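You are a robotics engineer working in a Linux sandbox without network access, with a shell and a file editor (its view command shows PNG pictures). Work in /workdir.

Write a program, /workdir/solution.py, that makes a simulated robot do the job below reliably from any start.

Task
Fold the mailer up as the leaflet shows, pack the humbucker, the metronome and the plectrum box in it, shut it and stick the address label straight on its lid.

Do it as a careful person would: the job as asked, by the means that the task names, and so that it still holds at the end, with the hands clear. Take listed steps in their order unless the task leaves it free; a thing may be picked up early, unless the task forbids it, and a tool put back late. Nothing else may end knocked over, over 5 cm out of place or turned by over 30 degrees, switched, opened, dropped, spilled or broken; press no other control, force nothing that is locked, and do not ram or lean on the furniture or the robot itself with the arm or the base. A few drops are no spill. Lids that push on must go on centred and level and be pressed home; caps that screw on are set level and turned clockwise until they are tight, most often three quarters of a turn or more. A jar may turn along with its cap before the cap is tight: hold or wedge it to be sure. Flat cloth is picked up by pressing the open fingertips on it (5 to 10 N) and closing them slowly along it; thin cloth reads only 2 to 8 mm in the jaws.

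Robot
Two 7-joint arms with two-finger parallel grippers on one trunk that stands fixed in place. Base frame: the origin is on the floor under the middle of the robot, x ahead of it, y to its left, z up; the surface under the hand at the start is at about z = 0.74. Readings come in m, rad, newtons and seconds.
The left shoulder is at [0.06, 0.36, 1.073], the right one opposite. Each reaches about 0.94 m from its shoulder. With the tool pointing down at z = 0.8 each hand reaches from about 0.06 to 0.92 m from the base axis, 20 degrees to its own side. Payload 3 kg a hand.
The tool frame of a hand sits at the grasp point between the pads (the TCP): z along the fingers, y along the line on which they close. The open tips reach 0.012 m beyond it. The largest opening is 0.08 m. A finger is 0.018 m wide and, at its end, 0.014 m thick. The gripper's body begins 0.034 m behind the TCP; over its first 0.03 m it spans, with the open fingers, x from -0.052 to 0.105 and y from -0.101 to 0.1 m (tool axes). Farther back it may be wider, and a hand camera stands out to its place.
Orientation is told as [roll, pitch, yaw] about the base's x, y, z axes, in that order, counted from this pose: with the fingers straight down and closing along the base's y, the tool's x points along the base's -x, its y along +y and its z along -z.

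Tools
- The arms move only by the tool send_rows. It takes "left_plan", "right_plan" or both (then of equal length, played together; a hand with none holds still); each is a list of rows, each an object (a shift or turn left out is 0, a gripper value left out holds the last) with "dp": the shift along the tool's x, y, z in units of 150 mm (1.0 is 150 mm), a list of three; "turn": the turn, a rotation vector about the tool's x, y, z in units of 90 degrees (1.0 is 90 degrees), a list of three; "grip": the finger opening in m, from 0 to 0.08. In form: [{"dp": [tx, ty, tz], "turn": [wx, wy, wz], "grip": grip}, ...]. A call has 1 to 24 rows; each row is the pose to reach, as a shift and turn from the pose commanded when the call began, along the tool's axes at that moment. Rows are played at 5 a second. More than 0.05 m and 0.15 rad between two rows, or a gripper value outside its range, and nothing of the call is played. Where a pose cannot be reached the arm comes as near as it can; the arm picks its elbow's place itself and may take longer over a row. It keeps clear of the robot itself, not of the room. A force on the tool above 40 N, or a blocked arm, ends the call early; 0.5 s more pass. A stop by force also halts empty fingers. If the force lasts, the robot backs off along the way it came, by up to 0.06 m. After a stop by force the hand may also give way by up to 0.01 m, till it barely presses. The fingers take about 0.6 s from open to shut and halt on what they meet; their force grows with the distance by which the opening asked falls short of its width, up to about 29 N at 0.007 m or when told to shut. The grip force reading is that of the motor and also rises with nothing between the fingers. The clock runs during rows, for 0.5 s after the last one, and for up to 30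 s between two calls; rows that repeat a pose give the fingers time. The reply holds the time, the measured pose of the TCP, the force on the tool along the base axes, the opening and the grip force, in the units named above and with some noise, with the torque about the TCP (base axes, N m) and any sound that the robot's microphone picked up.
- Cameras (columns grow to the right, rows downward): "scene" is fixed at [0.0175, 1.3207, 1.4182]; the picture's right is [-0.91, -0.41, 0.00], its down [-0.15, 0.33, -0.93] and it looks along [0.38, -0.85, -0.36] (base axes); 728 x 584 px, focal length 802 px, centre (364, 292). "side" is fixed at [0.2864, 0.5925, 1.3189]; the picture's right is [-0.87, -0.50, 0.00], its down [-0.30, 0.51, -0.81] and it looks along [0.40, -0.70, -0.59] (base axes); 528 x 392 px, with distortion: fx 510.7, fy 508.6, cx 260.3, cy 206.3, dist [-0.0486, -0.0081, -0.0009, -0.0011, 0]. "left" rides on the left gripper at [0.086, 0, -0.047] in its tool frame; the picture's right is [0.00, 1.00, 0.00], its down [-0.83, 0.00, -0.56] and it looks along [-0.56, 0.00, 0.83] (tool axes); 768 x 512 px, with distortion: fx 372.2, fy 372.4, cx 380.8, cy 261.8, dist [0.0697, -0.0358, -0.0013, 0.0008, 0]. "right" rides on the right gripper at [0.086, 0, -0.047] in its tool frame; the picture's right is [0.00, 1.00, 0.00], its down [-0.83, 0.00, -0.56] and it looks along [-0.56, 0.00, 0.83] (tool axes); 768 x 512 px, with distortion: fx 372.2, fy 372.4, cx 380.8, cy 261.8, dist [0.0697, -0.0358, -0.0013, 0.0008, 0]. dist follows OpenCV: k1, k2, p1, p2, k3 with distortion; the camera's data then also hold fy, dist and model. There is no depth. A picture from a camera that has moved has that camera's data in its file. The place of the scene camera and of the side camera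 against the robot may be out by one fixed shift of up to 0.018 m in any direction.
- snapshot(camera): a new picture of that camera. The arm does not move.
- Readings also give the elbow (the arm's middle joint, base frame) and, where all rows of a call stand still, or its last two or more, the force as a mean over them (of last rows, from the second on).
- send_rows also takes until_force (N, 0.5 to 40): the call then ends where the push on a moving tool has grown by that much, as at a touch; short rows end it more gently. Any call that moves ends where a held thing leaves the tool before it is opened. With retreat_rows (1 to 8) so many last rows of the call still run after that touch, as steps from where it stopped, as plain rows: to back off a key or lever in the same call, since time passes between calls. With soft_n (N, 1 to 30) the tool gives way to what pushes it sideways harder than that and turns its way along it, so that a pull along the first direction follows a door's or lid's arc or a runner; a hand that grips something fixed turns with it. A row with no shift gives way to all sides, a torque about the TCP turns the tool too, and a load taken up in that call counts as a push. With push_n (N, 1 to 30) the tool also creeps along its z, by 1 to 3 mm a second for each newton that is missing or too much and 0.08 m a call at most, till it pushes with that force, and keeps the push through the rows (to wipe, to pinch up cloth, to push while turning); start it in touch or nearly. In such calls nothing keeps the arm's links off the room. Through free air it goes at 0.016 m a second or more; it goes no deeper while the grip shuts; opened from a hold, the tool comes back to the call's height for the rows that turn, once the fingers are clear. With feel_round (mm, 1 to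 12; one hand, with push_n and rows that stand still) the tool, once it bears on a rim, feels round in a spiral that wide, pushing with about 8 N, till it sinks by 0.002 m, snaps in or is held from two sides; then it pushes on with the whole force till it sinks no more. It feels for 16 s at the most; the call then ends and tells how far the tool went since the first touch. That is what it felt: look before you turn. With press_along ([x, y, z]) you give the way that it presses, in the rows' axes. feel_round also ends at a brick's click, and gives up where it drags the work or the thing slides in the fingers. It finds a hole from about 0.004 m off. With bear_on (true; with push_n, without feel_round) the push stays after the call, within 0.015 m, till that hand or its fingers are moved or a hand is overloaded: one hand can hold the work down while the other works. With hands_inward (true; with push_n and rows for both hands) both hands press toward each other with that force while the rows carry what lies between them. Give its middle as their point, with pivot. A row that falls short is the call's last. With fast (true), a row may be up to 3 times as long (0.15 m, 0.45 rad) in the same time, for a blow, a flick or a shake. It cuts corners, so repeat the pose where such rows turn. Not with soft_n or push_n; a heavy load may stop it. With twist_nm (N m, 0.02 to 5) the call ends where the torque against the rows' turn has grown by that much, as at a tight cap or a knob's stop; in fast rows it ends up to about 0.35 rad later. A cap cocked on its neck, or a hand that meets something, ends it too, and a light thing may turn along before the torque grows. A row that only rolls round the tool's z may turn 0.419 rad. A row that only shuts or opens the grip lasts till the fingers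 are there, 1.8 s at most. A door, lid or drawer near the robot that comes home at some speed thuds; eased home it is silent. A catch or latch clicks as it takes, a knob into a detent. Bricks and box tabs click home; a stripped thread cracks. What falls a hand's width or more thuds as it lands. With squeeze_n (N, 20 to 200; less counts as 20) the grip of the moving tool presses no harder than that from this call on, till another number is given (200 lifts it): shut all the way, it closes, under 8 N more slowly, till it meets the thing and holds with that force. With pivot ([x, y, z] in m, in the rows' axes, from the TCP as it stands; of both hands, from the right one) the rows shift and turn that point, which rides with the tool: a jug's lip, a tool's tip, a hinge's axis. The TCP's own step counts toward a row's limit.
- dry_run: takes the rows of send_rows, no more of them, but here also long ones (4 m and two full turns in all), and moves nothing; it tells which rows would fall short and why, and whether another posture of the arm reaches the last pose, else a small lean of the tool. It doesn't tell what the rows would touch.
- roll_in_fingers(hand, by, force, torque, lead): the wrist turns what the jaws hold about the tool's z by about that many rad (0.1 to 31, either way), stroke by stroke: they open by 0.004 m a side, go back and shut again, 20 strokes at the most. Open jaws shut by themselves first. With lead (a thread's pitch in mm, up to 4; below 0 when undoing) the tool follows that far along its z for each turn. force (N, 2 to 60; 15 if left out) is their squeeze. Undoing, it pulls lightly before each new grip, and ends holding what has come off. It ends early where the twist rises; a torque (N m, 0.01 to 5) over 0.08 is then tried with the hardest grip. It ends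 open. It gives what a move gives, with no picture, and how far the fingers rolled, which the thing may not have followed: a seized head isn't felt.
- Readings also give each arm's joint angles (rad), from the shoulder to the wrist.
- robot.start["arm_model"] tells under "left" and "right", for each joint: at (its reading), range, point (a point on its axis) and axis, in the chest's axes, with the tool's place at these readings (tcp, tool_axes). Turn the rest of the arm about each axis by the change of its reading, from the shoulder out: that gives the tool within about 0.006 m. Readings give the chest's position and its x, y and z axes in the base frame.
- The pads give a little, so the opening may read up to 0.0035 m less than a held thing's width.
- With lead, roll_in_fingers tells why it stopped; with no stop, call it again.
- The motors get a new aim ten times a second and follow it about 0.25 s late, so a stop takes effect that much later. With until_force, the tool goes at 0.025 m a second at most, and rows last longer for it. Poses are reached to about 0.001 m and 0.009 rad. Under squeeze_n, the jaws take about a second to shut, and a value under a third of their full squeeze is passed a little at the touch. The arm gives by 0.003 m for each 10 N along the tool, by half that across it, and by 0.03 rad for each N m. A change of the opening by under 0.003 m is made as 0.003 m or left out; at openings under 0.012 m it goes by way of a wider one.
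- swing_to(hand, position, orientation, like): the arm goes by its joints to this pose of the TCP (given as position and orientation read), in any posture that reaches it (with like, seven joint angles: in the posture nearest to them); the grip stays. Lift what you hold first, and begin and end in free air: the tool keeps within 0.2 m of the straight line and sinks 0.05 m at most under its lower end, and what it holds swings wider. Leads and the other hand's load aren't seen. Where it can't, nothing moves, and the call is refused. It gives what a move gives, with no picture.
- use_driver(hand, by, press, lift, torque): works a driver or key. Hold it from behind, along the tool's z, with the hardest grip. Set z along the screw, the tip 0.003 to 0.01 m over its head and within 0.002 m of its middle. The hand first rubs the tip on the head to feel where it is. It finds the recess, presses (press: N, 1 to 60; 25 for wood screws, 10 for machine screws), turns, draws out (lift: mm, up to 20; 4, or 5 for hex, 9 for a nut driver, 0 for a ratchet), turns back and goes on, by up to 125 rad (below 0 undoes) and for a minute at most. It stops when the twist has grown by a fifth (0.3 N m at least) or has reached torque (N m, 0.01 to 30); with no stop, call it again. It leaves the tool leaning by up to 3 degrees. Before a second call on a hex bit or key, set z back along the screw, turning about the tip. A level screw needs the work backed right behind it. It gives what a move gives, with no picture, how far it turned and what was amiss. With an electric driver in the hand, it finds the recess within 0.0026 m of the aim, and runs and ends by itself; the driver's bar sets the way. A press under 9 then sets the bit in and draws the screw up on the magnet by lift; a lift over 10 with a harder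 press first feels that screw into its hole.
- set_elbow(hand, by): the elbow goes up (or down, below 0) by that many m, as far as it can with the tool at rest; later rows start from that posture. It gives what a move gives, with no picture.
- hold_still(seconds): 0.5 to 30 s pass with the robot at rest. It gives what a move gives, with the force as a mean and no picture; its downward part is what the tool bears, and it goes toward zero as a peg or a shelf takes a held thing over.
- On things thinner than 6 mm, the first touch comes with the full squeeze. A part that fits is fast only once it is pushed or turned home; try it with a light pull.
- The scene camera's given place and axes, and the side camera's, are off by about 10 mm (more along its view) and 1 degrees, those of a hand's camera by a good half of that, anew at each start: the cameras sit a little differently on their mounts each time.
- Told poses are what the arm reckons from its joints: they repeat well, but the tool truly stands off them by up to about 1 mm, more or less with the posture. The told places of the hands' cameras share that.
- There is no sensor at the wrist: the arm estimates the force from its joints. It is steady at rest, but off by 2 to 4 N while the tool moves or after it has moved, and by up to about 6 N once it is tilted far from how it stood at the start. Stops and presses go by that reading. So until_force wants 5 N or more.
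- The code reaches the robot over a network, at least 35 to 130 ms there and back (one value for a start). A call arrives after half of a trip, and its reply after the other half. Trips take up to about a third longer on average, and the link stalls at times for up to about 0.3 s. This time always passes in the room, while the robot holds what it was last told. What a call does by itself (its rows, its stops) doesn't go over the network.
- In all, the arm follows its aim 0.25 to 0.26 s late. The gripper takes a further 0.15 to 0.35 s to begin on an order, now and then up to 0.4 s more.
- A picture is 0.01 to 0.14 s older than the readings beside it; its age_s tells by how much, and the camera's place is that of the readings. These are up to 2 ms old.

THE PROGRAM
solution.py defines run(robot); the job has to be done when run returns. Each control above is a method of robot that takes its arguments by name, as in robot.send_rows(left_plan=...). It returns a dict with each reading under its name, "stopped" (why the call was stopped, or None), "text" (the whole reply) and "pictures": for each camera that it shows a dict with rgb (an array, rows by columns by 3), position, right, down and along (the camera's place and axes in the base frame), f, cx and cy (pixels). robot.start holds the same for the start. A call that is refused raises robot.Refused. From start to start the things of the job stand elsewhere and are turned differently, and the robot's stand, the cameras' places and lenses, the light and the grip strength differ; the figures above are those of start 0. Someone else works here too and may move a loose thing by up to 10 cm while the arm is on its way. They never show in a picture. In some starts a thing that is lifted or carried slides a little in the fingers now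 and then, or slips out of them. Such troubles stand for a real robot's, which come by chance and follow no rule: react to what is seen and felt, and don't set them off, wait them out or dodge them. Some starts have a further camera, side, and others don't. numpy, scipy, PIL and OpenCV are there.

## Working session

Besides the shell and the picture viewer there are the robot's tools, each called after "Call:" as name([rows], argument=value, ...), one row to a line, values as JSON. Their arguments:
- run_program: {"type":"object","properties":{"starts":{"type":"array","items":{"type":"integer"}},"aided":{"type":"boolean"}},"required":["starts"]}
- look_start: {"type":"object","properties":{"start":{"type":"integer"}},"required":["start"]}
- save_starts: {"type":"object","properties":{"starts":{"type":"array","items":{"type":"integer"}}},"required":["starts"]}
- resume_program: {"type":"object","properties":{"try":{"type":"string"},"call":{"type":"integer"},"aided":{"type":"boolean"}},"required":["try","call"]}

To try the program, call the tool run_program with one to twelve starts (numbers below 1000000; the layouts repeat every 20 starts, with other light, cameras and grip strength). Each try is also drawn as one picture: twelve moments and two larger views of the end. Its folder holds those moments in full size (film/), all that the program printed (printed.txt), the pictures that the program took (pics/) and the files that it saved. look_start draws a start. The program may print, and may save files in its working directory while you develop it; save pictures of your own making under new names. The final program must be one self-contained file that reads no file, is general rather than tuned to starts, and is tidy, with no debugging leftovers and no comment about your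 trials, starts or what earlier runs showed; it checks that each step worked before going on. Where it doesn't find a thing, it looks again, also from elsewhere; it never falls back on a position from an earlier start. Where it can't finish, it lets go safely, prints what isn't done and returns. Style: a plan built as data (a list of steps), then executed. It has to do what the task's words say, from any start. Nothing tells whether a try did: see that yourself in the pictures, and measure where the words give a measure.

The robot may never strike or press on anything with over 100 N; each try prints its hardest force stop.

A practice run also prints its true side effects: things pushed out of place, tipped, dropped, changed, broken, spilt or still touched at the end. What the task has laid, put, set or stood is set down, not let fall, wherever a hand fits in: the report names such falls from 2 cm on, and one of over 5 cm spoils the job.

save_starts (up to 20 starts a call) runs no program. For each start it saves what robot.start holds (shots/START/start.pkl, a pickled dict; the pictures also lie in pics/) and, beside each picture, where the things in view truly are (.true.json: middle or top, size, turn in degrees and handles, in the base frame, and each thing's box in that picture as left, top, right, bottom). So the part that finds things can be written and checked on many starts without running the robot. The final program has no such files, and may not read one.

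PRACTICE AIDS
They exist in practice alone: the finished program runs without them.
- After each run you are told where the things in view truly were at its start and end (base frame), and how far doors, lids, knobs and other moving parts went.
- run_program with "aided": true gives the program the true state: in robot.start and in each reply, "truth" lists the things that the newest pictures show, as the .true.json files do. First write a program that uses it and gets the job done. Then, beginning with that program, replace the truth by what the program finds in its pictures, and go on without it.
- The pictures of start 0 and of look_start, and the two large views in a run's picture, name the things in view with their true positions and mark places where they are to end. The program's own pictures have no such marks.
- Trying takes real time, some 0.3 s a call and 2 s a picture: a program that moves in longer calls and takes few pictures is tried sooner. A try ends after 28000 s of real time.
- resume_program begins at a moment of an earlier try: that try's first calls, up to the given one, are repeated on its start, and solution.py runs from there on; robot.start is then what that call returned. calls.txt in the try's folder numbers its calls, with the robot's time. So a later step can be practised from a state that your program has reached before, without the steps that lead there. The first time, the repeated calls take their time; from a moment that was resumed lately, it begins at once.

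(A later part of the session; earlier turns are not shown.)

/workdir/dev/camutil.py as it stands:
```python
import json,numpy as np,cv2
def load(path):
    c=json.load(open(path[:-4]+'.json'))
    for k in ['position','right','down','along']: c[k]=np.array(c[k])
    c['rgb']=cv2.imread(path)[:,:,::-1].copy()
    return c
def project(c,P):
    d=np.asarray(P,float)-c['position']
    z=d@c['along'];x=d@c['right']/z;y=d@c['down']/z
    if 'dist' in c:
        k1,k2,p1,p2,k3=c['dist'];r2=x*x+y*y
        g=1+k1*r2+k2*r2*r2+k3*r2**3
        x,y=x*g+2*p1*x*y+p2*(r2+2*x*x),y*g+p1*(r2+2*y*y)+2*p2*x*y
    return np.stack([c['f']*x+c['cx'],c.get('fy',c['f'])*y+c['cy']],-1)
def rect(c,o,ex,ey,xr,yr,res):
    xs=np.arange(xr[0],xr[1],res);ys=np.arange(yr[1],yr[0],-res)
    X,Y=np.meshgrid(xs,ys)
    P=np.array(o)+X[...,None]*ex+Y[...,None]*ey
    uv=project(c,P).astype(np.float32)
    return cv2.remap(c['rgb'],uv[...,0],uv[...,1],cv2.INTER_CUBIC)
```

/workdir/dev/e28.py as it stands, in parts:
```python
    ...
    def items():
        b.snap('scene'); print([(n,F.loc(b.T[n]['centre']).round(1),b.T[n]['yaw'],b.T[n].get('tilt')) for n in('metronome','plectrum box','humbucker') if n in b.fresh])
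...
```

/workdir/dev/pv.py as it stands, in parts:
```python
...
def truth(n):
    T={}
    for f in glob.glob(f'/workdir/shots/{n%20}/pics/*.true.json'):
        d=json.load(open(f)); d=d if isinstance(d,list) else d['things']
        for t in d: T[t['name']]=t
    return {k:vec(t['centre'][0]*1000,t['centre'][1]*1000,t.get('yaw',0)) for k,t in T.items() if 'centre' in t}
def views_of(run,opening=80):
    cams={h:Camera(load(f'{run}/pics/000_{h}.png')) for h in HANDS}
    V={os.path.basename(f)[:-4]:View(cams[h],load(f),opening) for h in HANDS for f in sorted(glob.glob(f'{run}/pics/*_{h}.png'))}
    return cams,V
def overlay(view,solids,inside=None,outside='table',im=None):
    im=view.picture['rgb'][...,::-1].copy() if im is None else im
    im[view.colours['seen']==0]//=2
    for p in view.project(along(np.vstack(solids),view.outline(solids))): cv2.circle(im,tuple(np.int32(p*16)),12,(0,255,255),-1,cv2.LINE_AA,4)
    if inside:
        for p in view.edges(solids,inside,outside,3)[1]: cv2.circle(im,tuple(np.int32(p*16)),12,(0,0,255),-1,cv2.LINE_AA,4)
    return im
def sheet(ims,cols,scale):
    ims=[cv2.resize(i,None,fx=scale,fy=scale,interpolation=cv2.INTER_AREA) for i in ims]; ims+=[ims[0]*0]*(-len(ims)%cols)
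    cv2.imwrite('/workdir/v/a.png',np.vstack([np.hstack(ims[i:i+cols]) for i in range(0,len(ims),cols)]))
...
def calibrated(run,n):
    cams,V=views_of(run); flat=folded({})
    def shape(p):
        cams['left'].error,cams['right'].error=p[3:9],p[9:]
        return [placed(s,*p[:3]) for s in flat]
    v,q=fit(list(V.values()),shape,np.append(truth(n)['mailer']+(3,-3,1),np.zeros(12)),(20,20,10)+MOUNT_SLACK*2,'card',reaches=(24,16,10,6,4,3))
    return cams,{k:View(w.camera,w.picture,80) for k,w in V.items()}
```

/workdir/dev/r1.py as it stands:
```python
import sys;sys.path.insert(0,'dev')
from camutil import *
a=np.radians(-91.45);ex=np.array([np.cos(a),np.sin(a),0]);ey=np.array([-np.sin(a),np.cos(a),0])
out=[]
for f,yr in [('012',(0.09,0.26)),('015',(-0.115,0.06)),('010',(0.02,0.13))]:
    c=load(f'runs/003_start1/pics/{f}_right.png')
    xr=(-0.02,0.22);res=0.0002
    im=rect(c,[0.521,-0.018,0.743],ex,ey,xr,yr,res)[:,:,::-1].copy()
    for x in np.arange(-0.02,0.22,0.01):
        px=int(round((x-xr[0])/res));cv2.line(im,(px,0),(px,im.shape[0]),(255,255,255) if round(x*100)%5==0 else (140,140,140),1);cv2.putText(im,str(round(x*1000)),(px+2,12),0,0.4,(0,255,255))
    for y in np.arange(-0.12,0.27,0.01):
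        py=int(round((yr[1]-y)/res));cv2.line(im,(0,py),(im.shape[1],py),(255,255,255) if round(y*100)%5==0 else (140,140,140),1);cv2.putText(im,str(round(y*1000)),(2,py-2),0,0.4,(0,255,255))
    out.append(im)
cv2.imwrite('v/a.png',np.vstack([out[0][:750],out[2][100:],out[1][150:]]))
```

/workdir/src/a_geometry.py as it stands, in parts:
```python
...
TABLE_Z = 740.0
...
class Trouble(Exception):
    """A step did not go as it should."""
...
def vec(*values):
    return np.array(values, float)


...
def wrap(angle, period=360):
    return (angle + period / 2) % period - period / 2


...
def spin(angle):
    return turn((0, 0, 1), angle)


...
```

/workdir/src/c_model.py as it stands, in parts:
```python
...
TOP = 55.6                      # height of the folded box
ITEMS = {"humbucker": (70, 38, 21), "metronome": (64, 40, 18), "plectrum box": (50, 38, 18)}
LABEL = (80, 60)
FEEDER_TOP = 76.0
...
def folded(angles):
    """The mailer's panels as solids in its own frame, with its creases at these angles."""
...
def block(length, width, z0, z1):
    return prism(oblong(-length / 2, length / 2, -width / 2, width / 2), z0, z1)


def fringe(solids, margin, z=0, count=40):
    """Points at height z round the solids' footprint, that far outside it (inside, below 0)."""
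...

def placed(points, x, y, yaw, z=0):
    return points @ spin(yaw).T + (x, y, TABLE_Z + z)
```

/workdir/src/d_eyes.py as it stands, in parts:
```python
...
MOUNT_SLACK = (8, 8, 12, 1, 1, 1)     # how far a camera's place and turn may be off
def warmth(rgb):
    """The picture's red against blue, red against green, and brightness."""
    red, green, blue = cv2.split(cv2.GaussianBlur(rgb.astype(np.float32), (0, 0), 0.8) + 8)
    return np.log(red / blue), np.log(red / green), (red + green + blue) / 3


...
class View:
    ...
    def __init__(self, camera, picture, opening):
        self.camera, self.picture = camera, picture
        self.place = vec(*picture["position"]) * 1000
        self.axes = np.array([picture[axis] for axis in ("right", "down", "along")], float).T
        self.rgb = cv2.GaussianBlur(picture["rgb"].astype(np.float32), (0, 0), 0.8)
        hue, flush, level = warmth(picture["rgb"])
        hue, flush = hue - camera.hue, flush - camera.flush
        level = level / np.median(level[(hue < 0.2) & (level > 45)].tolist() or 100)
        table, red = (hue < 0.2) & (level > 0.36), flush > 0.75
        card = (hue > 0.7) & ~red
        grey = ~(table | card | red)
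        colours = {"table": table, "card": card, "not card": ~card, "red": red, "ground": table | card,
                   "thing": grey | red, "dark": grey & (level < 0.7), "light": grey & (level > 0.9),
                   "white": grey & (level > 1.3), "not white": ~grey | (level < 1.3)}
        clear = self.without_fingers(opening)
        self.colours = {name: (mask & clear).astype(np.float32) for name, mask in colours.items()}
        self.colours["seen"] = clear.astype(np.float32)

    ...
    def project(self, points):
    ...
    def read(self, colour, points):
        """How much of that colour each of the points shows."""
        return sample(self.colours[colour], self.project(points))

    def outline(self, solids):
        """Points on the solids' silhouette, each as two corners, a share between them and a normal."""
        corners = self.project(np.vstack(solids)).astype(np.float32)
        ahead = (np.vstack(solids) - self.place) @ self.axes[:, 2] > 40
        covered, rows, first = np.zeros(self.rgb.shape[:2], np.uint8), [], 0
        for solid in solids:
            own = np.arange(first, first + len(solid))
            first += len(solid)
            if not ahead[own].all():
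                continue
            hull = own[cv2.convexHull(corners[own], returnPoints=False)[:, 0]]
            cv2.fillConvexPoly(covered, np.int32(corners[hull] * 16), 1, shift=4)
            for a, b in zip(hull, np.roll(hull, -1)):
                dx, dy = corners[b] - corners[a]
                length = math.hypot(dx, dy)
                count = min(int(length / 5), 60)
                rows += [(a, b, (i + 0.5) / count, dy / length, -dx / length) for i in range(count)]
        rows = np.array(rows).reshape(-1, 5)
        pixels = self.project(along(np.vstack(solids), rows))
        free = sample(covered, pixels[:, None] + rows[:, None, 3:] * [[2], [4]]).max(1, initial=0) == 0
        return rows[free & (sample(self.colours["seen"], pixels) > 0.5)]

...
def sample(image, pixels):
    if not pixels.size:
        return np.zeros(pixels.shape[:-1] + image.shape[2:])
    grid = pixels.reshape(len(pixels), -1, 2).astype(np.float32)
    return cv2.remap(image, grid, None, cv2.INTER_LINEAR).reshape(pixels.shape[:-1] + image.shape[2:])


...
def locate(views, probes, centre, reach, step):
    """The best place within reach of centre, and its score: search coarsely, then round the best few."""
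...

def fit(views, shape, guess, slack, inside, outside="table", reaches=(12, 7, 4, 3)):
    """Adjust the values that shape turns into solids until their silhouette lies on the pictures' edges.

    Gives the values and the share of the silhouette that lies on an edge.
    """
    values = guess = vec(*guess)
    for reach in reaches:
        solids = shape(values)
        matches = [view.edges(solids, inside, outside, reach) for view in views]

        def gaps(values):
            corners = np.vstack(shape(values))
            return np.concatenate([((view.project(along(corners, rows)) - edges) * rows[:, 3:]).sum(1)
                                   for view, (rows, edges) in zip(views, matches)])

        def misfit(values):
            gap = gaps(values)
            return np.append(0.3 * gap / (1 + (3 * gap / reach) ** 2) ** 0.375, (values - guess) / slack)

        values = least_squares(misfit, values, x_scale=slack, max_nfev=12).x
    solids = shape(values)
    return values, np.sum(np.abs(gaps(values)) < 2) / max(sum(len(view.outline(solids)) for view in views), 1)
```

View /workdir/shots/16/pics/000_left.png

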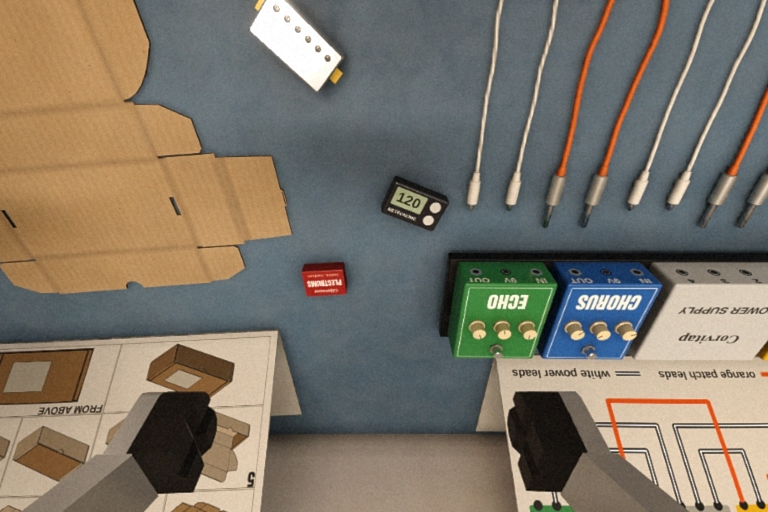

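```bash
cd /workdir; grep -il "drag" dev/e*.py dev/r1.py; for r in $(grep -il "drag" runs/0[01]*/printed.txt); do echo "## $r"; grep -i "drag" $r | cut -c1-200 | head -14; done
```

```text
dev/e4.py
## runs/009_start1/printed.txt
[12.6] drag x40:  | [0.54, -0.017, 0.742] -91.0 t0 | FL [-0.7, 0.7, 0.3] FR [-1.4, -0.2, 3.1]
[14.8] drag y-30:  | [0.542, -0.022, 0.742] -91.0 t0 | FL [-0.8, 0.6, 0.1] FR [-2.5, 1.6, 7.1]
```

```bash
cd /workdir; cat dev/e4.py | head -40; grep -v '^ *$' runs/009_start1/printed.txt | cut -c1-200 | head -24
```

```text
def run(robot):
    b=Bot(robot)
    O=V(0.521,-0.018,0.74); M=rz(-91.45)
    W=lambda u,v,z: O+M@V(u,v,z)/1000
    L=lambda h: np.round(M.T@(b.pose(h)[0]-O)*1000,1)
    def tip(p,R,side,g=0.08): return p-R@V(0,side*g/2,0.012)
    b.swing('left',[0.50,0.35,1.0],DOWN)
    Rr=rz(-1.45)@DOWN
    b.to('right',W(0,40,120),Rr,g=0.08)
    b.fine('right',W(0,40,20))
    b.to('right',W(0,40,10),until_force=6,step=0.001); print(L('right'))
    b.by('right',[0,0,-0.003],step=0.001); b.show('press')
    p0=b.cmd['right'][0]
    b.to('right',p0+V(0.04,0,0),step=0.004); b.show('drag x40')
    b.to('right',p0+V(0.04,-0.03,0),step=0.004); b.show('drag y-30')
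    b.to('right',R=rz(-20)@Rr,astep=0.03); b.show('turn -20')
    b.to('right',R=Rr,astep=0.03); b.show('turn back')
    b.lift('right',0.05); b.snap('right'); O,M=truth_frame(b)
    # front wall, two hands
    Rr=M@rz(90)@ry(30)@DOWN
    b.fine('right',W(50,-15,24),Rr)
    b.to('right',W(50,-15,10),until_force=6,step=0.001)
    b.to('right',push_n=30,bear_on=True); b.wait(1); b.show('press')
    Rl=M@rx(2.5)@DOWN      # camera to the left, tool +y = +v, outer finger is -y
    b.to('left',tip(W(-75,-112,100),Rl,-1),Rl,g=0.08); b.snap('left')
    b.fine('left',tip(W(-75,-112,5),Rl,-1)); 
    b.fine('left',tip(W(-75,-112,1.2),Rl,-1)); 
    for v in [-104,-102,-100]:
        b.to('left',tip(W(-75,v,1.2),Rl,-1),step=0.001); b.show(f'v {v}'); print(L('left'))
    for a in [3,6,10,15,20,30,40,50,60,70,80,90]:
        r=53-4.5-min(a,50)*0.08
        b.to('left',tip(W(-75,-51.5-r*math.cos(d2r(a)),1.2+r*math.sin(d2r(a))),Rl,-1),step=0.002); b.show(f'a {a}')
    b.snap('side')
    b.by('left',[-0.04,0,0],step=0.004);b.show('off')
    b.lift('left',0.1); b.lift('right',0.1); O,M=truth_frame(b)
    # over-fold, held by the right side wall
    Rr=M@rz(180)@DOWN
    b.to('right',W(185,0,100),Rr,g=0.065); b.fine('right',W(185,0,20))
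    b.to('right',W(185,0,10),until_force=6,step=0.001)
    b.to('right',push_n=30,bear_on=True); b.wait(1); b.show('press')
[ 0.  39.5 15. ]
[10.1] press:  | [0.521, -0.018, 0.741] -91.0 t0 | FL [0.2, 0.0, 0.2] FR [-2.8, -2.0, 7.1]
   >> ['stopped in row 10 (right hand): the force on the tool passed its limit at 40 N (the readings are from after the stop); the commanded pose is now the measured one']
[12.6] drag x40:  | [0.54, -0.017, 0.742] -91.0 t0 | FL [-0.7, 0.7, 0.3] FR [-1.4, -0.2, 3.1]
[14.8] drag y-30:  | [0.542, -0.022, 0.742] -91.0 t0 | FL [-0.8, 0.6, 0.1] FR [-2.5, 1.6, 7.1]
[17.7] turn -20:  | [0.544, -0.02, 0.741] -94.0 t0 | FL [-0.7, 0.5, 0.3] FR [0.6, 0.2, 7.8]
[20.6] turn back:  | [0.543, -0.022, 0.742] -91.0 t0 | FL [-0.8, 0.3, 0.1] FR [0.0, -0.8, 8.5]
[29.7] press:  | [0.543, -0.022, 0.741] -91.0 t0 | FL [-0.4, 0.5, -0.1] FR [6.8, -1.9, 28.5]
[38.6] v -104:  | [0.542, -0.022, 0.741] -91.0 t0 | FL [-5.7, 2.4, 2.1] FR [5.8, -2.2, 30.8]
[-74.7 -65.4  14.5]
[39.5] v -102:  | [0.543, -0.022, 0.741] -91.0 t0 | FL [-10.3, 2.8, 1.9] FR [6.2, -2.0, 30.6]
[-74.8 -65.   14.4]
[40.5] v -100:  | [0.543, -0.022, 0.741] -92.0 t0 | FL [-12.8, 4.9, 3.3] FR [6.6, -2.1, 30.5]
[-75.  -64.3  14.2]
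[41.4] a 3:  | [0.543, -0.022, 0.741] -92.0 t0 | FL [-10.1, 3.5, -0.6] FR [5.9, -2.0, 31.0]
[42.3] a 6: FW=4 | [0.543, -0.022, 0.741] -92.0 t0 | FL [-9.3, 3.2, -0.5] FR [6.1, -2.2, 30.6]
[43.3] a 10: FW=6 | [0.544, -0.022, 0.741] -92.0 t0 | FL [-10.5, 2.9, -1.1] FR [6.4, -1.8, 30.7]
[44.4] a 15: FW=10 | [0.544, -0.022, 0.741] -92.0 t0 | FL [-11.0, 5.0, -2.0] FR [6.3, -1.9, 30.9]
[45.5] a 20: FW=7 | [0.544, -0.022, 0.741] -92.0 t0 | FL [-5.0, 3.1, -1.9] FR [6.9, -1.0, 30.6]
[47.1] a 30:  | [0.544, -0.022, 0.741] -92.0 t0 | FL [-0.2, 1.7, -0.2] FR [6.2, -1.7, 31.1]
   >> ['left hand out of reach, approached as far as the arm can: row 5 (row 5: the arm would meet the other arm; short by 0.003 m and 0.0 rad)']
[48.6] a 40:  | [0.544, -0.022, 0.741] -92.0 t0 | FL [0.2, 2.7, 0.8] FR [7.1, -1.6, 30.9]
   >> ['left hand out of reach, approached as far as the arm can: row 2 (row 2: the arm would meet the other arm; short by 0.004 m and 0.0 rad)']
[49.5] a 50:  | [0.544, -0.022, 0.741] -92.0 t0 | FL [0.0, 2.8, 1.0] FR [6.9, -1.5, 31.0]
```

```bash
cd /workdir; python - <<'E'
s=open('src/c_model.py').read()
s=s.replace('''ITEMS = {"humbucker": (70, 38, 21), "metronome": (64, 40, 18), "plectrum box": (50, 38, 18)}
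''','''# For each item: its length and width, the colour of its top, and the size of the part that shows
# against the table (the humbucker's sides mirror the table).
Item = namedtuple("Item", "length width colour shown")
ITEMS = {
    "humbucker": Item(84, 38, "light", (68.5, 37, 17, 18)),
    "metronome": Item(64, 40, "dark", (62.5, 39, 0, 16)),
    "plectrum box": Item(50, 38, "red", (50, 38, 0, 17)),
}
''')
s=s.replace('''def placed(points, x, y, yaw, z=0):
    return points @ spin(yaw).T + (x, y, TABLE_Z + z)
''','''def placed(points, x, y, yaw):
    return points @ spin(yaw).T + (x, y, TABLE_Z)


def mailer_at(place, angles):
    return [placed(solid, *place) for solid in folded(angles)]
''')
open('src/c_model.py','w').write(s)
s=open('src/d_eyes.py').read()
s=s.replace('''    def outline(self, solids):''','''    def cover(self, solids):
        """How much more card than background the solids cover."""
        mask = np.zeros(self.rgb.shape[:2], np.uint8)
        for solid in solids:
            cv2.fillConvexPoly(mask, cv2.convexHull(np.int32(self.project(solid))), 1)
        card, table, seen = (cv2.mean(self.colours[name], mask)[0] for name in ("card", "table", "seen"))
        return cv2.countNonZero(mask) * (1.5 * card - 0.5 * table - 0.5 * seen)

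    def outline(self, solids):''')
s+='''def find_mailer(views, centre, reach, angles):
    solids = folded(angles)
    faces = np.vstack([solid.mean(0) + 0.7 * (solid[::3] - solid.mean(0)) for solid in solids])
    probes = [("card", fringe(solids, -10) if not angles else faces), ("not card", fringe(solids, 10))]
    return locate(views, probes, centre, reach, (18, 18, 9))[0]


def fit_mailer(views, place, angles, changed):
    """The mailer's place and crease angles, and how well they fit. Those changed may be anywhere."""
    angles = dict(angles)
    for name in changed:
        tried = np.arange(0, 121, 4.0)
        cover = [sum(view.cover(mailer_at(place, {**angles, name: a})) for view in views) for a in tried]
        angles[name] = tried[np.argmax(cover - 2 * np.abs(tried - angles.get(name, 0)))]
    names = list(angles)
    values, share = fit(views, lambda values: mailer_at(values[:3], dict(zip(names, values[3:]))),
                        (*place, *angles.values()), (8, 8, 3) + (5,) * len(names), "card", "not card",
                        (16, 10, 6, 4, 3))
    return values[:3], dict(zip(names, values[3:])), share


def calibrate(views, cameras, place):
    """Find how the cameras are off from their pictures of the flat blank. Gives its place and the fit."""
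    def shape(values):
        for camera, error in zip(cameras, values[3:].reshape(2, -1)):
            camera.error = error
        return mailer_at(values[:3], {})

    values, share = fit(views, shape, (*place, *np.zeros(12)), (20, 20, 10) + MOUNT_SLACK * 2, "card", "table",
                        (24, 16, 10, 6, 4, 3))
    return values[:3], share


def find_item(views, name, centre, reach):
    """The item's place if it shows within reach of centre, else None."""
    item = ITEMS[name]
    solid = block(*item.shown)
    probes = [(item.colour, fringe([solid], -4, item.shown[3], 16)), ("ground", fringe([solid], 14, 10, 16))]
    place, score = locate(views, probes, (*centre, 0), (*reach, 89), (10, 10, 20))
    if score < 0.45:
        return None
    return fit(views, lambda place: [placed(solid, *place)], place, (6, 6, 6), "thing", "ground", (8, 5, 3))[0]


def find_label(views, centre, reach, z, behind=()):
    """The place of the label lying at height z if it shows within reach of centre, else None."""
    solid = block(*LABEL, z - 0.2, z)
    probes = [("white", fringe([solid], -4, z, 16)), ("not white", fringe([solid], 10, z, 16)), *behind]
    place, score = locate(views, probes, centre, reach, (10, 10, 15))
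    if score < 0.45:
        return None
    return fit(views, lambda place: [placed(solid, *place)], place, (6, 6, 6), "white", "not white", (8, 5, 3))[0]


def find_edge(views):
    """How far ahead the table begins. Only cameras above the table see its edge without its side."""
    x, y = np.meshgrid(np.arange(150, 560, 0.5), np.arange(-420, 420, 10.0))
    points = np.stack([x, y, np.full_like(x, TABLE_Z)], -1)
    starts = []
    for view in views:
        table, other = view.read("table", points) > 0.5, view.read("seen", points) - view.read("ground", points) > 0.5
        for on, off in zip(table, other):
            i = np.argmax(np.convolve(on, np.ones(30))[29:] == 30)
            if i > 20 and off[i - 20:i - 4].all() and x[0, i] < view.place[0] - 20:
                starts.append(x[0, i])
    if len(starts) < 10:
        raise Trouble("the table's edge is not in sight")
    starts = vec(*starts)
    near = np.abs(starts[:, None] - starts) < 4
    return np.median(starts[near[near.sum(1).argmax()]])


'''
open('src/d_eyes.py','w').write(s)
E
cat > dev/p3.py <<'E'
exec(open('/workdir/dev/pv.py').read())
for n in(1,5,8,11):
    cams,V=calibrated(f'runs/060_start{n}',n); T=truth(n); L=[v for k,v in V.items() if 'left' in k][1:]; R=[v for k,v in V.items() if 'right' in k][1:]
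    print(n,'edge',find_edge(L+R),find_edge(L),find_edge(R),find_edge([L[3],R[3]]))
    for name in ITEMS:
        out=[]
        for vs in [L]+[[w] for w in L]:
            v=find_item(vs,name,(560,200),(300,240))
            if v is not None: v=v-T[name]; v[2]=wrap(v[2],180); v=v.round(1)
            out.append(str(v))
        print('  ',name,*out)
E
python dev/p3.py 2>&1 | grep -v -e Warn
```

```text
1 edge 450.0 450.0 450.5 450.5
   humbucker [1.  0.4 1. ] [ 0.2 -0.4  0. ] [1.  0.7 0.8] [ 278.2 -378.1  -52.4] [1.1 0.3 0.5]
   metronome [-0.5  0.5 -0.2] [-0.8  0.  -0.3] [-13.1  -5.2  -0.2] [-0.6  0.5 -0.2] [-202.5  -61.1   72.6]
   plectrum box [-0.8  0.2  1.3] [-0.7 -0.4  1.9] None None None
5 edge 252.0 252.0 251.0 253.5
   humbucker [-0.9 -2.2 -0.5] [-0.5 -2.5 -0.3] [ 297.3 -183.5   10.2] [ 308.1 -192.6   17.7] [ 1.1 -3.4 -1.1]
   metronome [-0.5 -1.1  0.8] [-1.7 -1.8  0.7] [-2.2 -0.5 -0.5] [-0.3 -1.   0.7] [2.  1.5 0.4]
   plectrum box [-0.1 -0.8 -0.2] [-0.9 -1.9 -2.3] [-0.8 -0.5 -0.7] [ 1.  -0.7 -0.3] [-100.3  264.2    2.6]
8 edge 399.5 399.5 400.0 400.0
   humbucker [-0.8  0.1  0.1] [-1.8 -0.6  1.3] [-1.5  1.  -0.1] [ 290.1 -249.2   56.7] [ 0.  -1.1 -0.7]
   metronome [-1.8  0.6  0.2] [-2.3  0.3  0.2] [-7.6  1.9 19.9] [-1.9  0.4  0.3] None
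   plectrum box [-0.9  0.4 -0.1] [-1.3 -0.4 -2.1] [-1.3  0.7 -0.6] [-0.5  0.2  0.5] [ 0.6 -0.8 -0.2]
11 edge 251.0 249.5 252.0 252.5
   humbucker [ 0.6  0.8 -0. ] [ 0.3  1.  -2.1] [ 110.5 -289.3   19.3] [ 133.4 -273.9  -65.5] [-50.3 -95.3 -81.4]
   metronome [ 0.4 -0.1  0.6] [ 0.2 -0.4  1.5] [ 0.4 -0.2  0.6] None [ 3.4 -1.7 -0.3]
   plectrum box [0.6 0.4 0.6] [0.3 0.5 3.3] [0.5 0.3 0.7] None [1.2 0.8 0.5]
```

```bash
cd /workdir; cat > dev/p4.py <<'E'
exec(open('/workdir/dev/pv.py').read())
ims=[]
for n,k,name in((8,1,'metronome'),(1,1,'metronome'),(8,0,'metronome'),(5,0,'humbucker'),(5,3,'humbucker'),(11,3,'humbucker'),(8,3,'humbucker'),(11,3,'metronome')):
    cams,V=calibrated(f'runs/060_start{n}',n); T=truth(n); w=[v for k,v in V.items() if 'left' in k][1+k]
    c=tuple(map(float,w.project(placed(vec(0,0,10),*T[name])))); C=w.colours
    m=np.uint8(np.dstack([C['table']*255+C['dark']*80,C['light']*255+C['dark']*80,(C['card']+C['red'])*255+C['dark']*80]))
    ims.append(np.vstack([cv2.getRectSubPix(i,(130,130),c) for i in(overlay(w,[placed(block(*ITEMS[name].shown),*T[name])]),m)]))
sheet(ims,8,1.5)
E
python dev/p4.py 2>&1 | grep -v -e Warn
```

```text
(no output)
```

View /workdir/v/a.png

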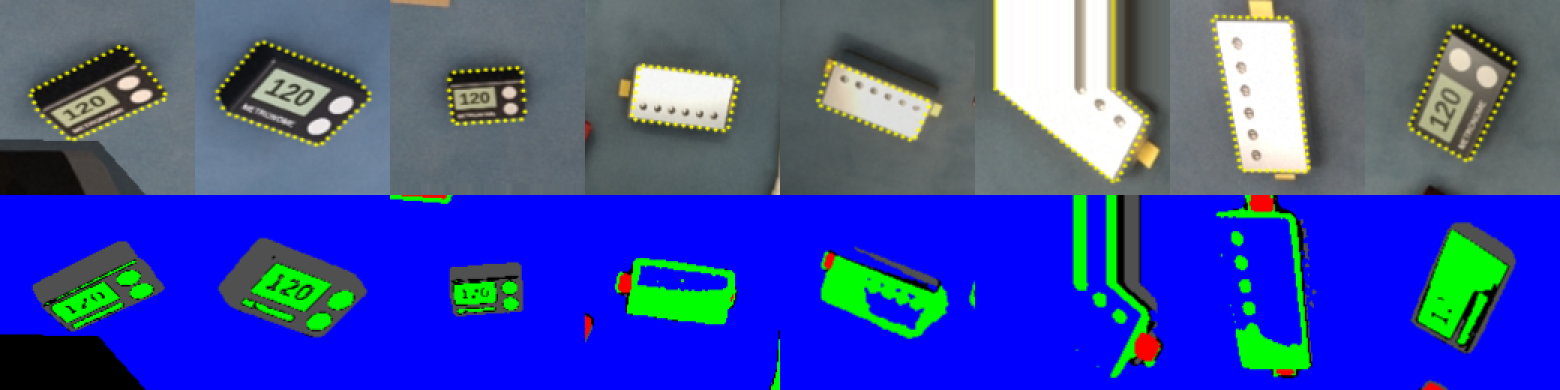

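```bash
cd /workdir; cat > dev/p4.py <<'E'
exec(open('/workdir/dev/pv.py').read())
ims=[]
for n,k,name in((8,1,'metronome'),(1,1,'metronome'),(8,0,'metronome'),(5,0,'humbucker'),(5,3,'humbucker'),(5,3,'metronome'),(8,3,'humbucker'),(11,3,'metronome')):
    cams,V=calibrated(f'runs/060_start{n}',n); T=truth(n); w=[v for k,v in V.items() if 'left' in k][1+k]
    c=tuple(map(float,w.project(placed(vec(0,0,10),*T[name])))); hue,fl,lv=warmth(w.picture['rgb']); hue-=w.camera.hue; fl-=w.camera.flush
    g=fl-0.55*hue; m=cv2.applyColorMap(np.uint8(np.clip(128+g*600,0,255)),cv2.COLORMAP_TURBO); lv/=np.median(lv[hue<.2])
    P=w.project(placed(vec(*[(x,y,17) for x in range(-20,21,2) for y in range(-10,11,2)]),*T[name])); G=sample(g,P); k=G<np.quantile(G,.3)
    print(n,name,'g',np.quantile(G,[.1,.3,.5,.9]),'hue',np.median(sample(hue,P)[k]).round(2),'lv',np.median(sample(lv,P)[k]).round(2),'table lv',np.quantile(lv[hue<.15],[.01,.99]))
    ims.append(cv2.getRectSubPix(m,(130,130),c))
sheet(ims,8,1.3)
E
python dev/p4.py 2>&1 | grep -v -e Warn
```

```text
8 metronome g [-0.13 -0.11 -0.08  0.02] hue 0.44 lv 1.19 table lv [0.64 1.11]
1 metronome g [-0.13 -0.1  -0.08  0.04] hue 0.43 lv 1.13 table lv [0.54 1.11]
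8 metronome g [-0.14 -0.11 -0.07  0.02] hue 0.45 lv 1.08 table lv [0.34 1.15]
5 humbucker g [0.02 0.03 0.03 0.04] hue 0.28 lv 2.17 table lv [0.4  1.25]
5 humbucker g [0.   0.02 0.04 0.04] hue 0.32 lv 2.23 table lv [0.42 1.24]
5 metronome g [-0.02 -0.    0.01  0.03] hue 0.29 lv 2.08 table lv [0.42 1.24]
8 humbucker g [0.   0.01 0.01 0.01] hue 0.18 lv 2.07 table lv [0.4  1.12]
11 metronome g [-0.09 -0.08 -0.04  0.02] hue 0.41 lv 1.31 table lv [0.5  1.22]
```

```bash
cd /workdir; python - <<'E'
s=open('src/d_eyes.py').read()
old=s[s.index('        table, red = (hue'):s.index('        clear = self.without')]
new='''        table, red = (hue < 0.2) & (level > 0.36) & (level < 1.55), flush > 0.75
        card = (hue > 0.7) & ~red
        grey = ~(table | card | red)
        green = np.uint8(grey & (level > 0.7) & (flush - 0.55 * hue < -0.05))
        green = cv2.dilate(cv2.erode(green, np.ones((3, 3), np.uint8)), np.ones((17, 17), np.uint8)) > 0
        white = grey & (level > 1.3)
        colours = {"table": table, "card": card, "not card": ~card, "ground": table | card, "thing": grey | red,
                   "red": red, "green": green, "silver": grey & (level > 0.8) & ~green,
                   "dark": grey & (level < 0.9), "white": white, "not white": ~white}
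'''
s=s.replace(old,new)
old=s[s.index('    probes = [(item.colour'):s.index('def find_label')]
new='''    probes = [("thing", fringe([solid], -4, 16, 16)), ("ground", fringe([solid], 14, 10, 16)),
              (item.colour, block(*item.mark, 17, 17)[:4])]
    place, score = locate(views, probes, (*centre, 0), (*reach, 89), (10, 10, 20))
    place, share = fit(views, lambda place: [placed(solid, *place)], place, (6, 6, 6), "thing", "ground", (8, 5, 3))
    return place if score > 0.5 and share > 0.5 else None


'''
s=s.replace(old,new)
open('src/d_eyes.py','w').write(s)
s=open('src/c_model.py').read()
old=s[s.index('# For each item'):s.index('LABEL =')]
new='''# For each item: its length and width, the colour that tells it, how far that colour spreads round its
# middle, and the block that shows against the table (the humbucker's sides mirror the table).
Item = namedtuple("Item", "length width colour mark shown")
ITEMS = {
    "humbucker": Item(84, 38, "silver", (36, 8), (68.5, 37, 17, 18)),
    "metronome": Item(64, 40, "green", (8, 8), (62.5, 39, 0, 16)),
    "plectrum box": Item(50, 38, "red", (42, 30), (50, 38, 0, 17)),
}
'''
s=s.replace(old,new); open('src/c_model.py','w').write(s)
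E
python dev/p3.py 2>&1 | grep -v -e Warn
cat > dev/p5.py <<'E'
exec(open('/workdir/dev/pv.py').read())
for n in range(20):
    cams,V=views_of(f'shots/{n}'); T=truth(n); w=V['000_left']; out=[]
    for name in ITEMS:
        v=find_item([w],name,(560,200),(300,240)); vis=w.read('seen',placed(block(70,50,0,18),*T[name])).min()>.5
        if v is not None: v=v-T[name]; v[2]=wrap(v[2],180); v=v.round(0)
        out.append(('' if vis else '(hidden)')+str(v))
    print(n,*out)
E
python dev/p5.py 2>&1 | grep -v -e Warn
```

```text
1 edge 450.0 450.0 450.5 450.5
   humbucker [1.  0.4 0.6] [ 0.2 -0.4  0.1] [1.  0.6 0.9] None [1.1 0.3 0.8]
   metronome [-0.6  0.5 -0.2] [-0.9 -0.1 -0.3] [-0.7  0.5 -0.1] [-0.6  0.5 -0.5] [ 1.9 -0.7 -0.7]
   plectrum box [-0.9  0.3  2.5] [-1.  -0.2  6.7] None None None
5 edge 252.0 252.0 251.0 253.5
   humbucker [-0.8 -2.2 -0.8] [-0.4 -2.6  0.2] None None [ 1.1 -3.2 -2.1]
   metronome [-0.5 -1.1  0.5] [-1.2 -1.9 -0.3] [-2.2 -0.9  3.2] [-0.3 -1.1  0.3] None
   plectrum box [-0.1 -0.8  0. ] [-1.1 -1.7  0.9] [-0.8 -0.4 -0.4] [ 0.9 -0.7 -0.4] [ 2.3 -1.1 -0.9]
8 edge 399.5 399.5 400.0 400.0
   humbucker [-1.1 -0.3 -0.2] [-1.7 -0.8  0.2] [-1.6  0.9  0.2] None [-0.9 -1.2 -2.5]
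   metronome [-1.8  0.6 -0. ] [-5.7  0.3 -2.5] [-2.4  1.1 -0.6] [-1.8  0.4 -0.5] None
   plectrum box [-0.9  0.3  0.2] [-1.2 -0.4 -0.9] [-1.3  0.7 -0.1] [-0.5  0.4  0.1] [ 0.6 -0.8  0.9]
11 edge 251.0 249.5 252.0 252.5
   humbucker [ 0.6  0.8 -0.6] [ 0.3  1.  -2.1] None None [-50.9 -96.2 -76.7]
   metronome [ 0.5 -0.2  0.6] [-0.1 -0.3  0.6] [ 0.3 -0.2  0.6] None [0.3 0.5 0.3]
   plectrum box [0.6 0.4 0.9] [0.4 0.4 1.4] [0.5 0.2 0.8] None [1.4 0.6 1.2]
0 [ 6. -1. -2.] [ 2. -2. -0.] [ 6. -1.  1.]
1 [3. 6. 1.] [5. 6. 0.] [3. 9. 1.]
2 (hidden)None [ 5.  3. -0.] [ 1.  6. -0.]
3 (hidden)None [-0.  5. -0.] [1. 5. 0.]
4 (hidden)[7. 0. 1.] None [ 7.  3. -2.]
5 (hidden)None [ 6. -6. -0.] (hidden)None
6 (hidden)[-1.  4. -0.] [-0.  2. -1.] [0. 4. 0.]
7 [ 0. -9. -0.] (hidden)None [ 0. -6.  0.]
8 [ 1. -4. -1.] [-1. -4. -6.] [ 1. -5. -1.]
9 (hidden)[-9.  5. -0.] (hidden)None [-7.  7.  1.]
10 (hidden)[-7. -4.  1.] [-5. -2. -1.] [-5. -4.  2.]
11 [ 3. -3. -1.] [ 5. -1.  0.] (hidden)[ 6. -0.  1.]
12 (hidden)None (hidden)None [-4.  3. -0.]
13 (hidden)None [ 4. -5. -1.] [  6. -10.  -2.]
14 [ 6. -4. -3.] [ 4. -1. -1.] [ 4. -1.  1.]
15 (hidden)None [-3. -3.  0.] (hidden)None
16 (hidden)[ 3. -7. -0.] [ 3. -8. -3.] [ -3. -14.  86.]
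17 [3. 3. 0.] [ 1.  2. -1.] [ 1.  3. -0.]
18 (hidden)None [-2. -5.  0.] (hidden)None
19 (hidden)None [-4.  0. -0.] [-3. -0.  2.]
```

```bash
cd /workdir; python - <<'E'
s=open('src/d_eyes.py').read()
old=s[s.index('    place, share = fit(views, lambda place: [placed(solid, *place)], place, (6, 6, 6), "thing"'):s.index('def find_label')]
new='''    place, share = max((fit(views, lambda place: [placed(solid, *place)], place + (0, 0, yaw), (15, 15, 25),
                            "thing", "ground") for yaw in (0, 90)), key=lambda result: result[1])
    return place if score > 0.5 and share > 0.55 else None


'''
s=s.replace(old,new).replace('place, (6, 6, 6), "white", "not white", (8, 5, 3))[0]','place, (15, 15, 25), "white", "not white")[0]').replace("reaches=(12, 7, 4, 3)","reaches=(9, 6, 4, 3, 3)")
open('src/d_eyes.py','w').write(s)
E
python dev/p3.py 2>&1 | grep -v -e Warn -e edge;python dev/p5.py 2>&1 | grep -v -e Warn | sed -n '5p;9p;17p'
cat > dev/p4.py <<'E'
exec(open('/workdir/dev/pv.py').read())
ims=[]
for n,name in((4,'metronome'),(8,'metronome'),(16,'plectrum box')):
    cams,V=views_of(f'shots/{n}'); T=truth(n); w=V['000_left']
    c=tuple(map(float,w.project(placed(vec(0,0,10),*T[name])))); C=w.colours
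    m=np.uint8(np.dstack([C['table']*255,C['green']*255,(C['card']+C['red'])*255]))
    ims+=[cv2.getRectSubPix(i,(130,130),c) for i in(w.picture['rgb'][...,::-1].copy(),m)]
sheet(ims,6,1.8)
E
python dev/p4.py
```

```text
   humbucker [1.  0.4 0.7] [ 0.2 -0.2  0.5] [1.  0.7 0.9] None [1.2 0.3 0.4]
   metronome [-0.6  0.5 -0.2] [-0.9 -0.   0.1] [-0.6  0.6 -0.3] [-0.6  0.5 -0.2] [ 1.9 -0.5  0.1]
   plectrum box [-0.8  0.2  0.6] [-0.7 -0.3  0.6] None None None
   humbucker [-0.9 -2.1 -0.4] [-0.3 -2.5 -0.4] None None [ 1.3 -3.  -0.5]
   metronome [-0.4 -1.1  0.7] [-1.  -2.   0.4] [-1.9 -0.9  1.2] [-0.3 -1.1  0.6] None
   plectrum box [-0.1 -0.8 -0.1] [-0.9 -1.8 -0. ] [-0.7 -0.5 -0.3] [ 0.9 -0.8 -0.1] [ 1.9 -1.1 -0.4]
   humbucker [-0.9 -0.3 -0.5] [-1.4 -0.6  0.3] [-1.6  1.   0.3] None [-0.5 -1.  -0.9]
   metronome [-1.7  0.6  0.2] [-1.4  0.1  0.3] [-2.1  1.1  0.1] [-1.7  0.5  0. ] None
   plectrum box [-0.9  0.4 -0. ] [-1.4 -0.5 -0.3] [-1.3  0.7 -0.1] [-0.5  0.4  0.2] [ 0.4 -0.8 -0. ]
   humbucker [ 0.5  0.8 -0.2] [ 0.4  1.4 -0.7] None None [-50.9 -96.2 -79.2]
   metronome [ 0.4 -0.1  0.6] [ 0.2 -0.1  0.7] [ 0.4 -0.2  0.6] None [ 3.4 -0.4 -1.1]
   plectrum box [0.6 0.4 0.7] [0.3 0.4 0.6] [0.5 0.3 0.7] None [ 1.   0.7 -0.1]
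4 (hidden)[8. 1. 3.] [4. 5. 1.] [7. 3. 1.]
8 [ 1. -4. -0.] [ 2. -4. -0.] [ 1. -5. -1.]
16 (hidden)[ 3. -7. -2.] [ 3. -8. -1.] [ 2. -9. -1.]
```

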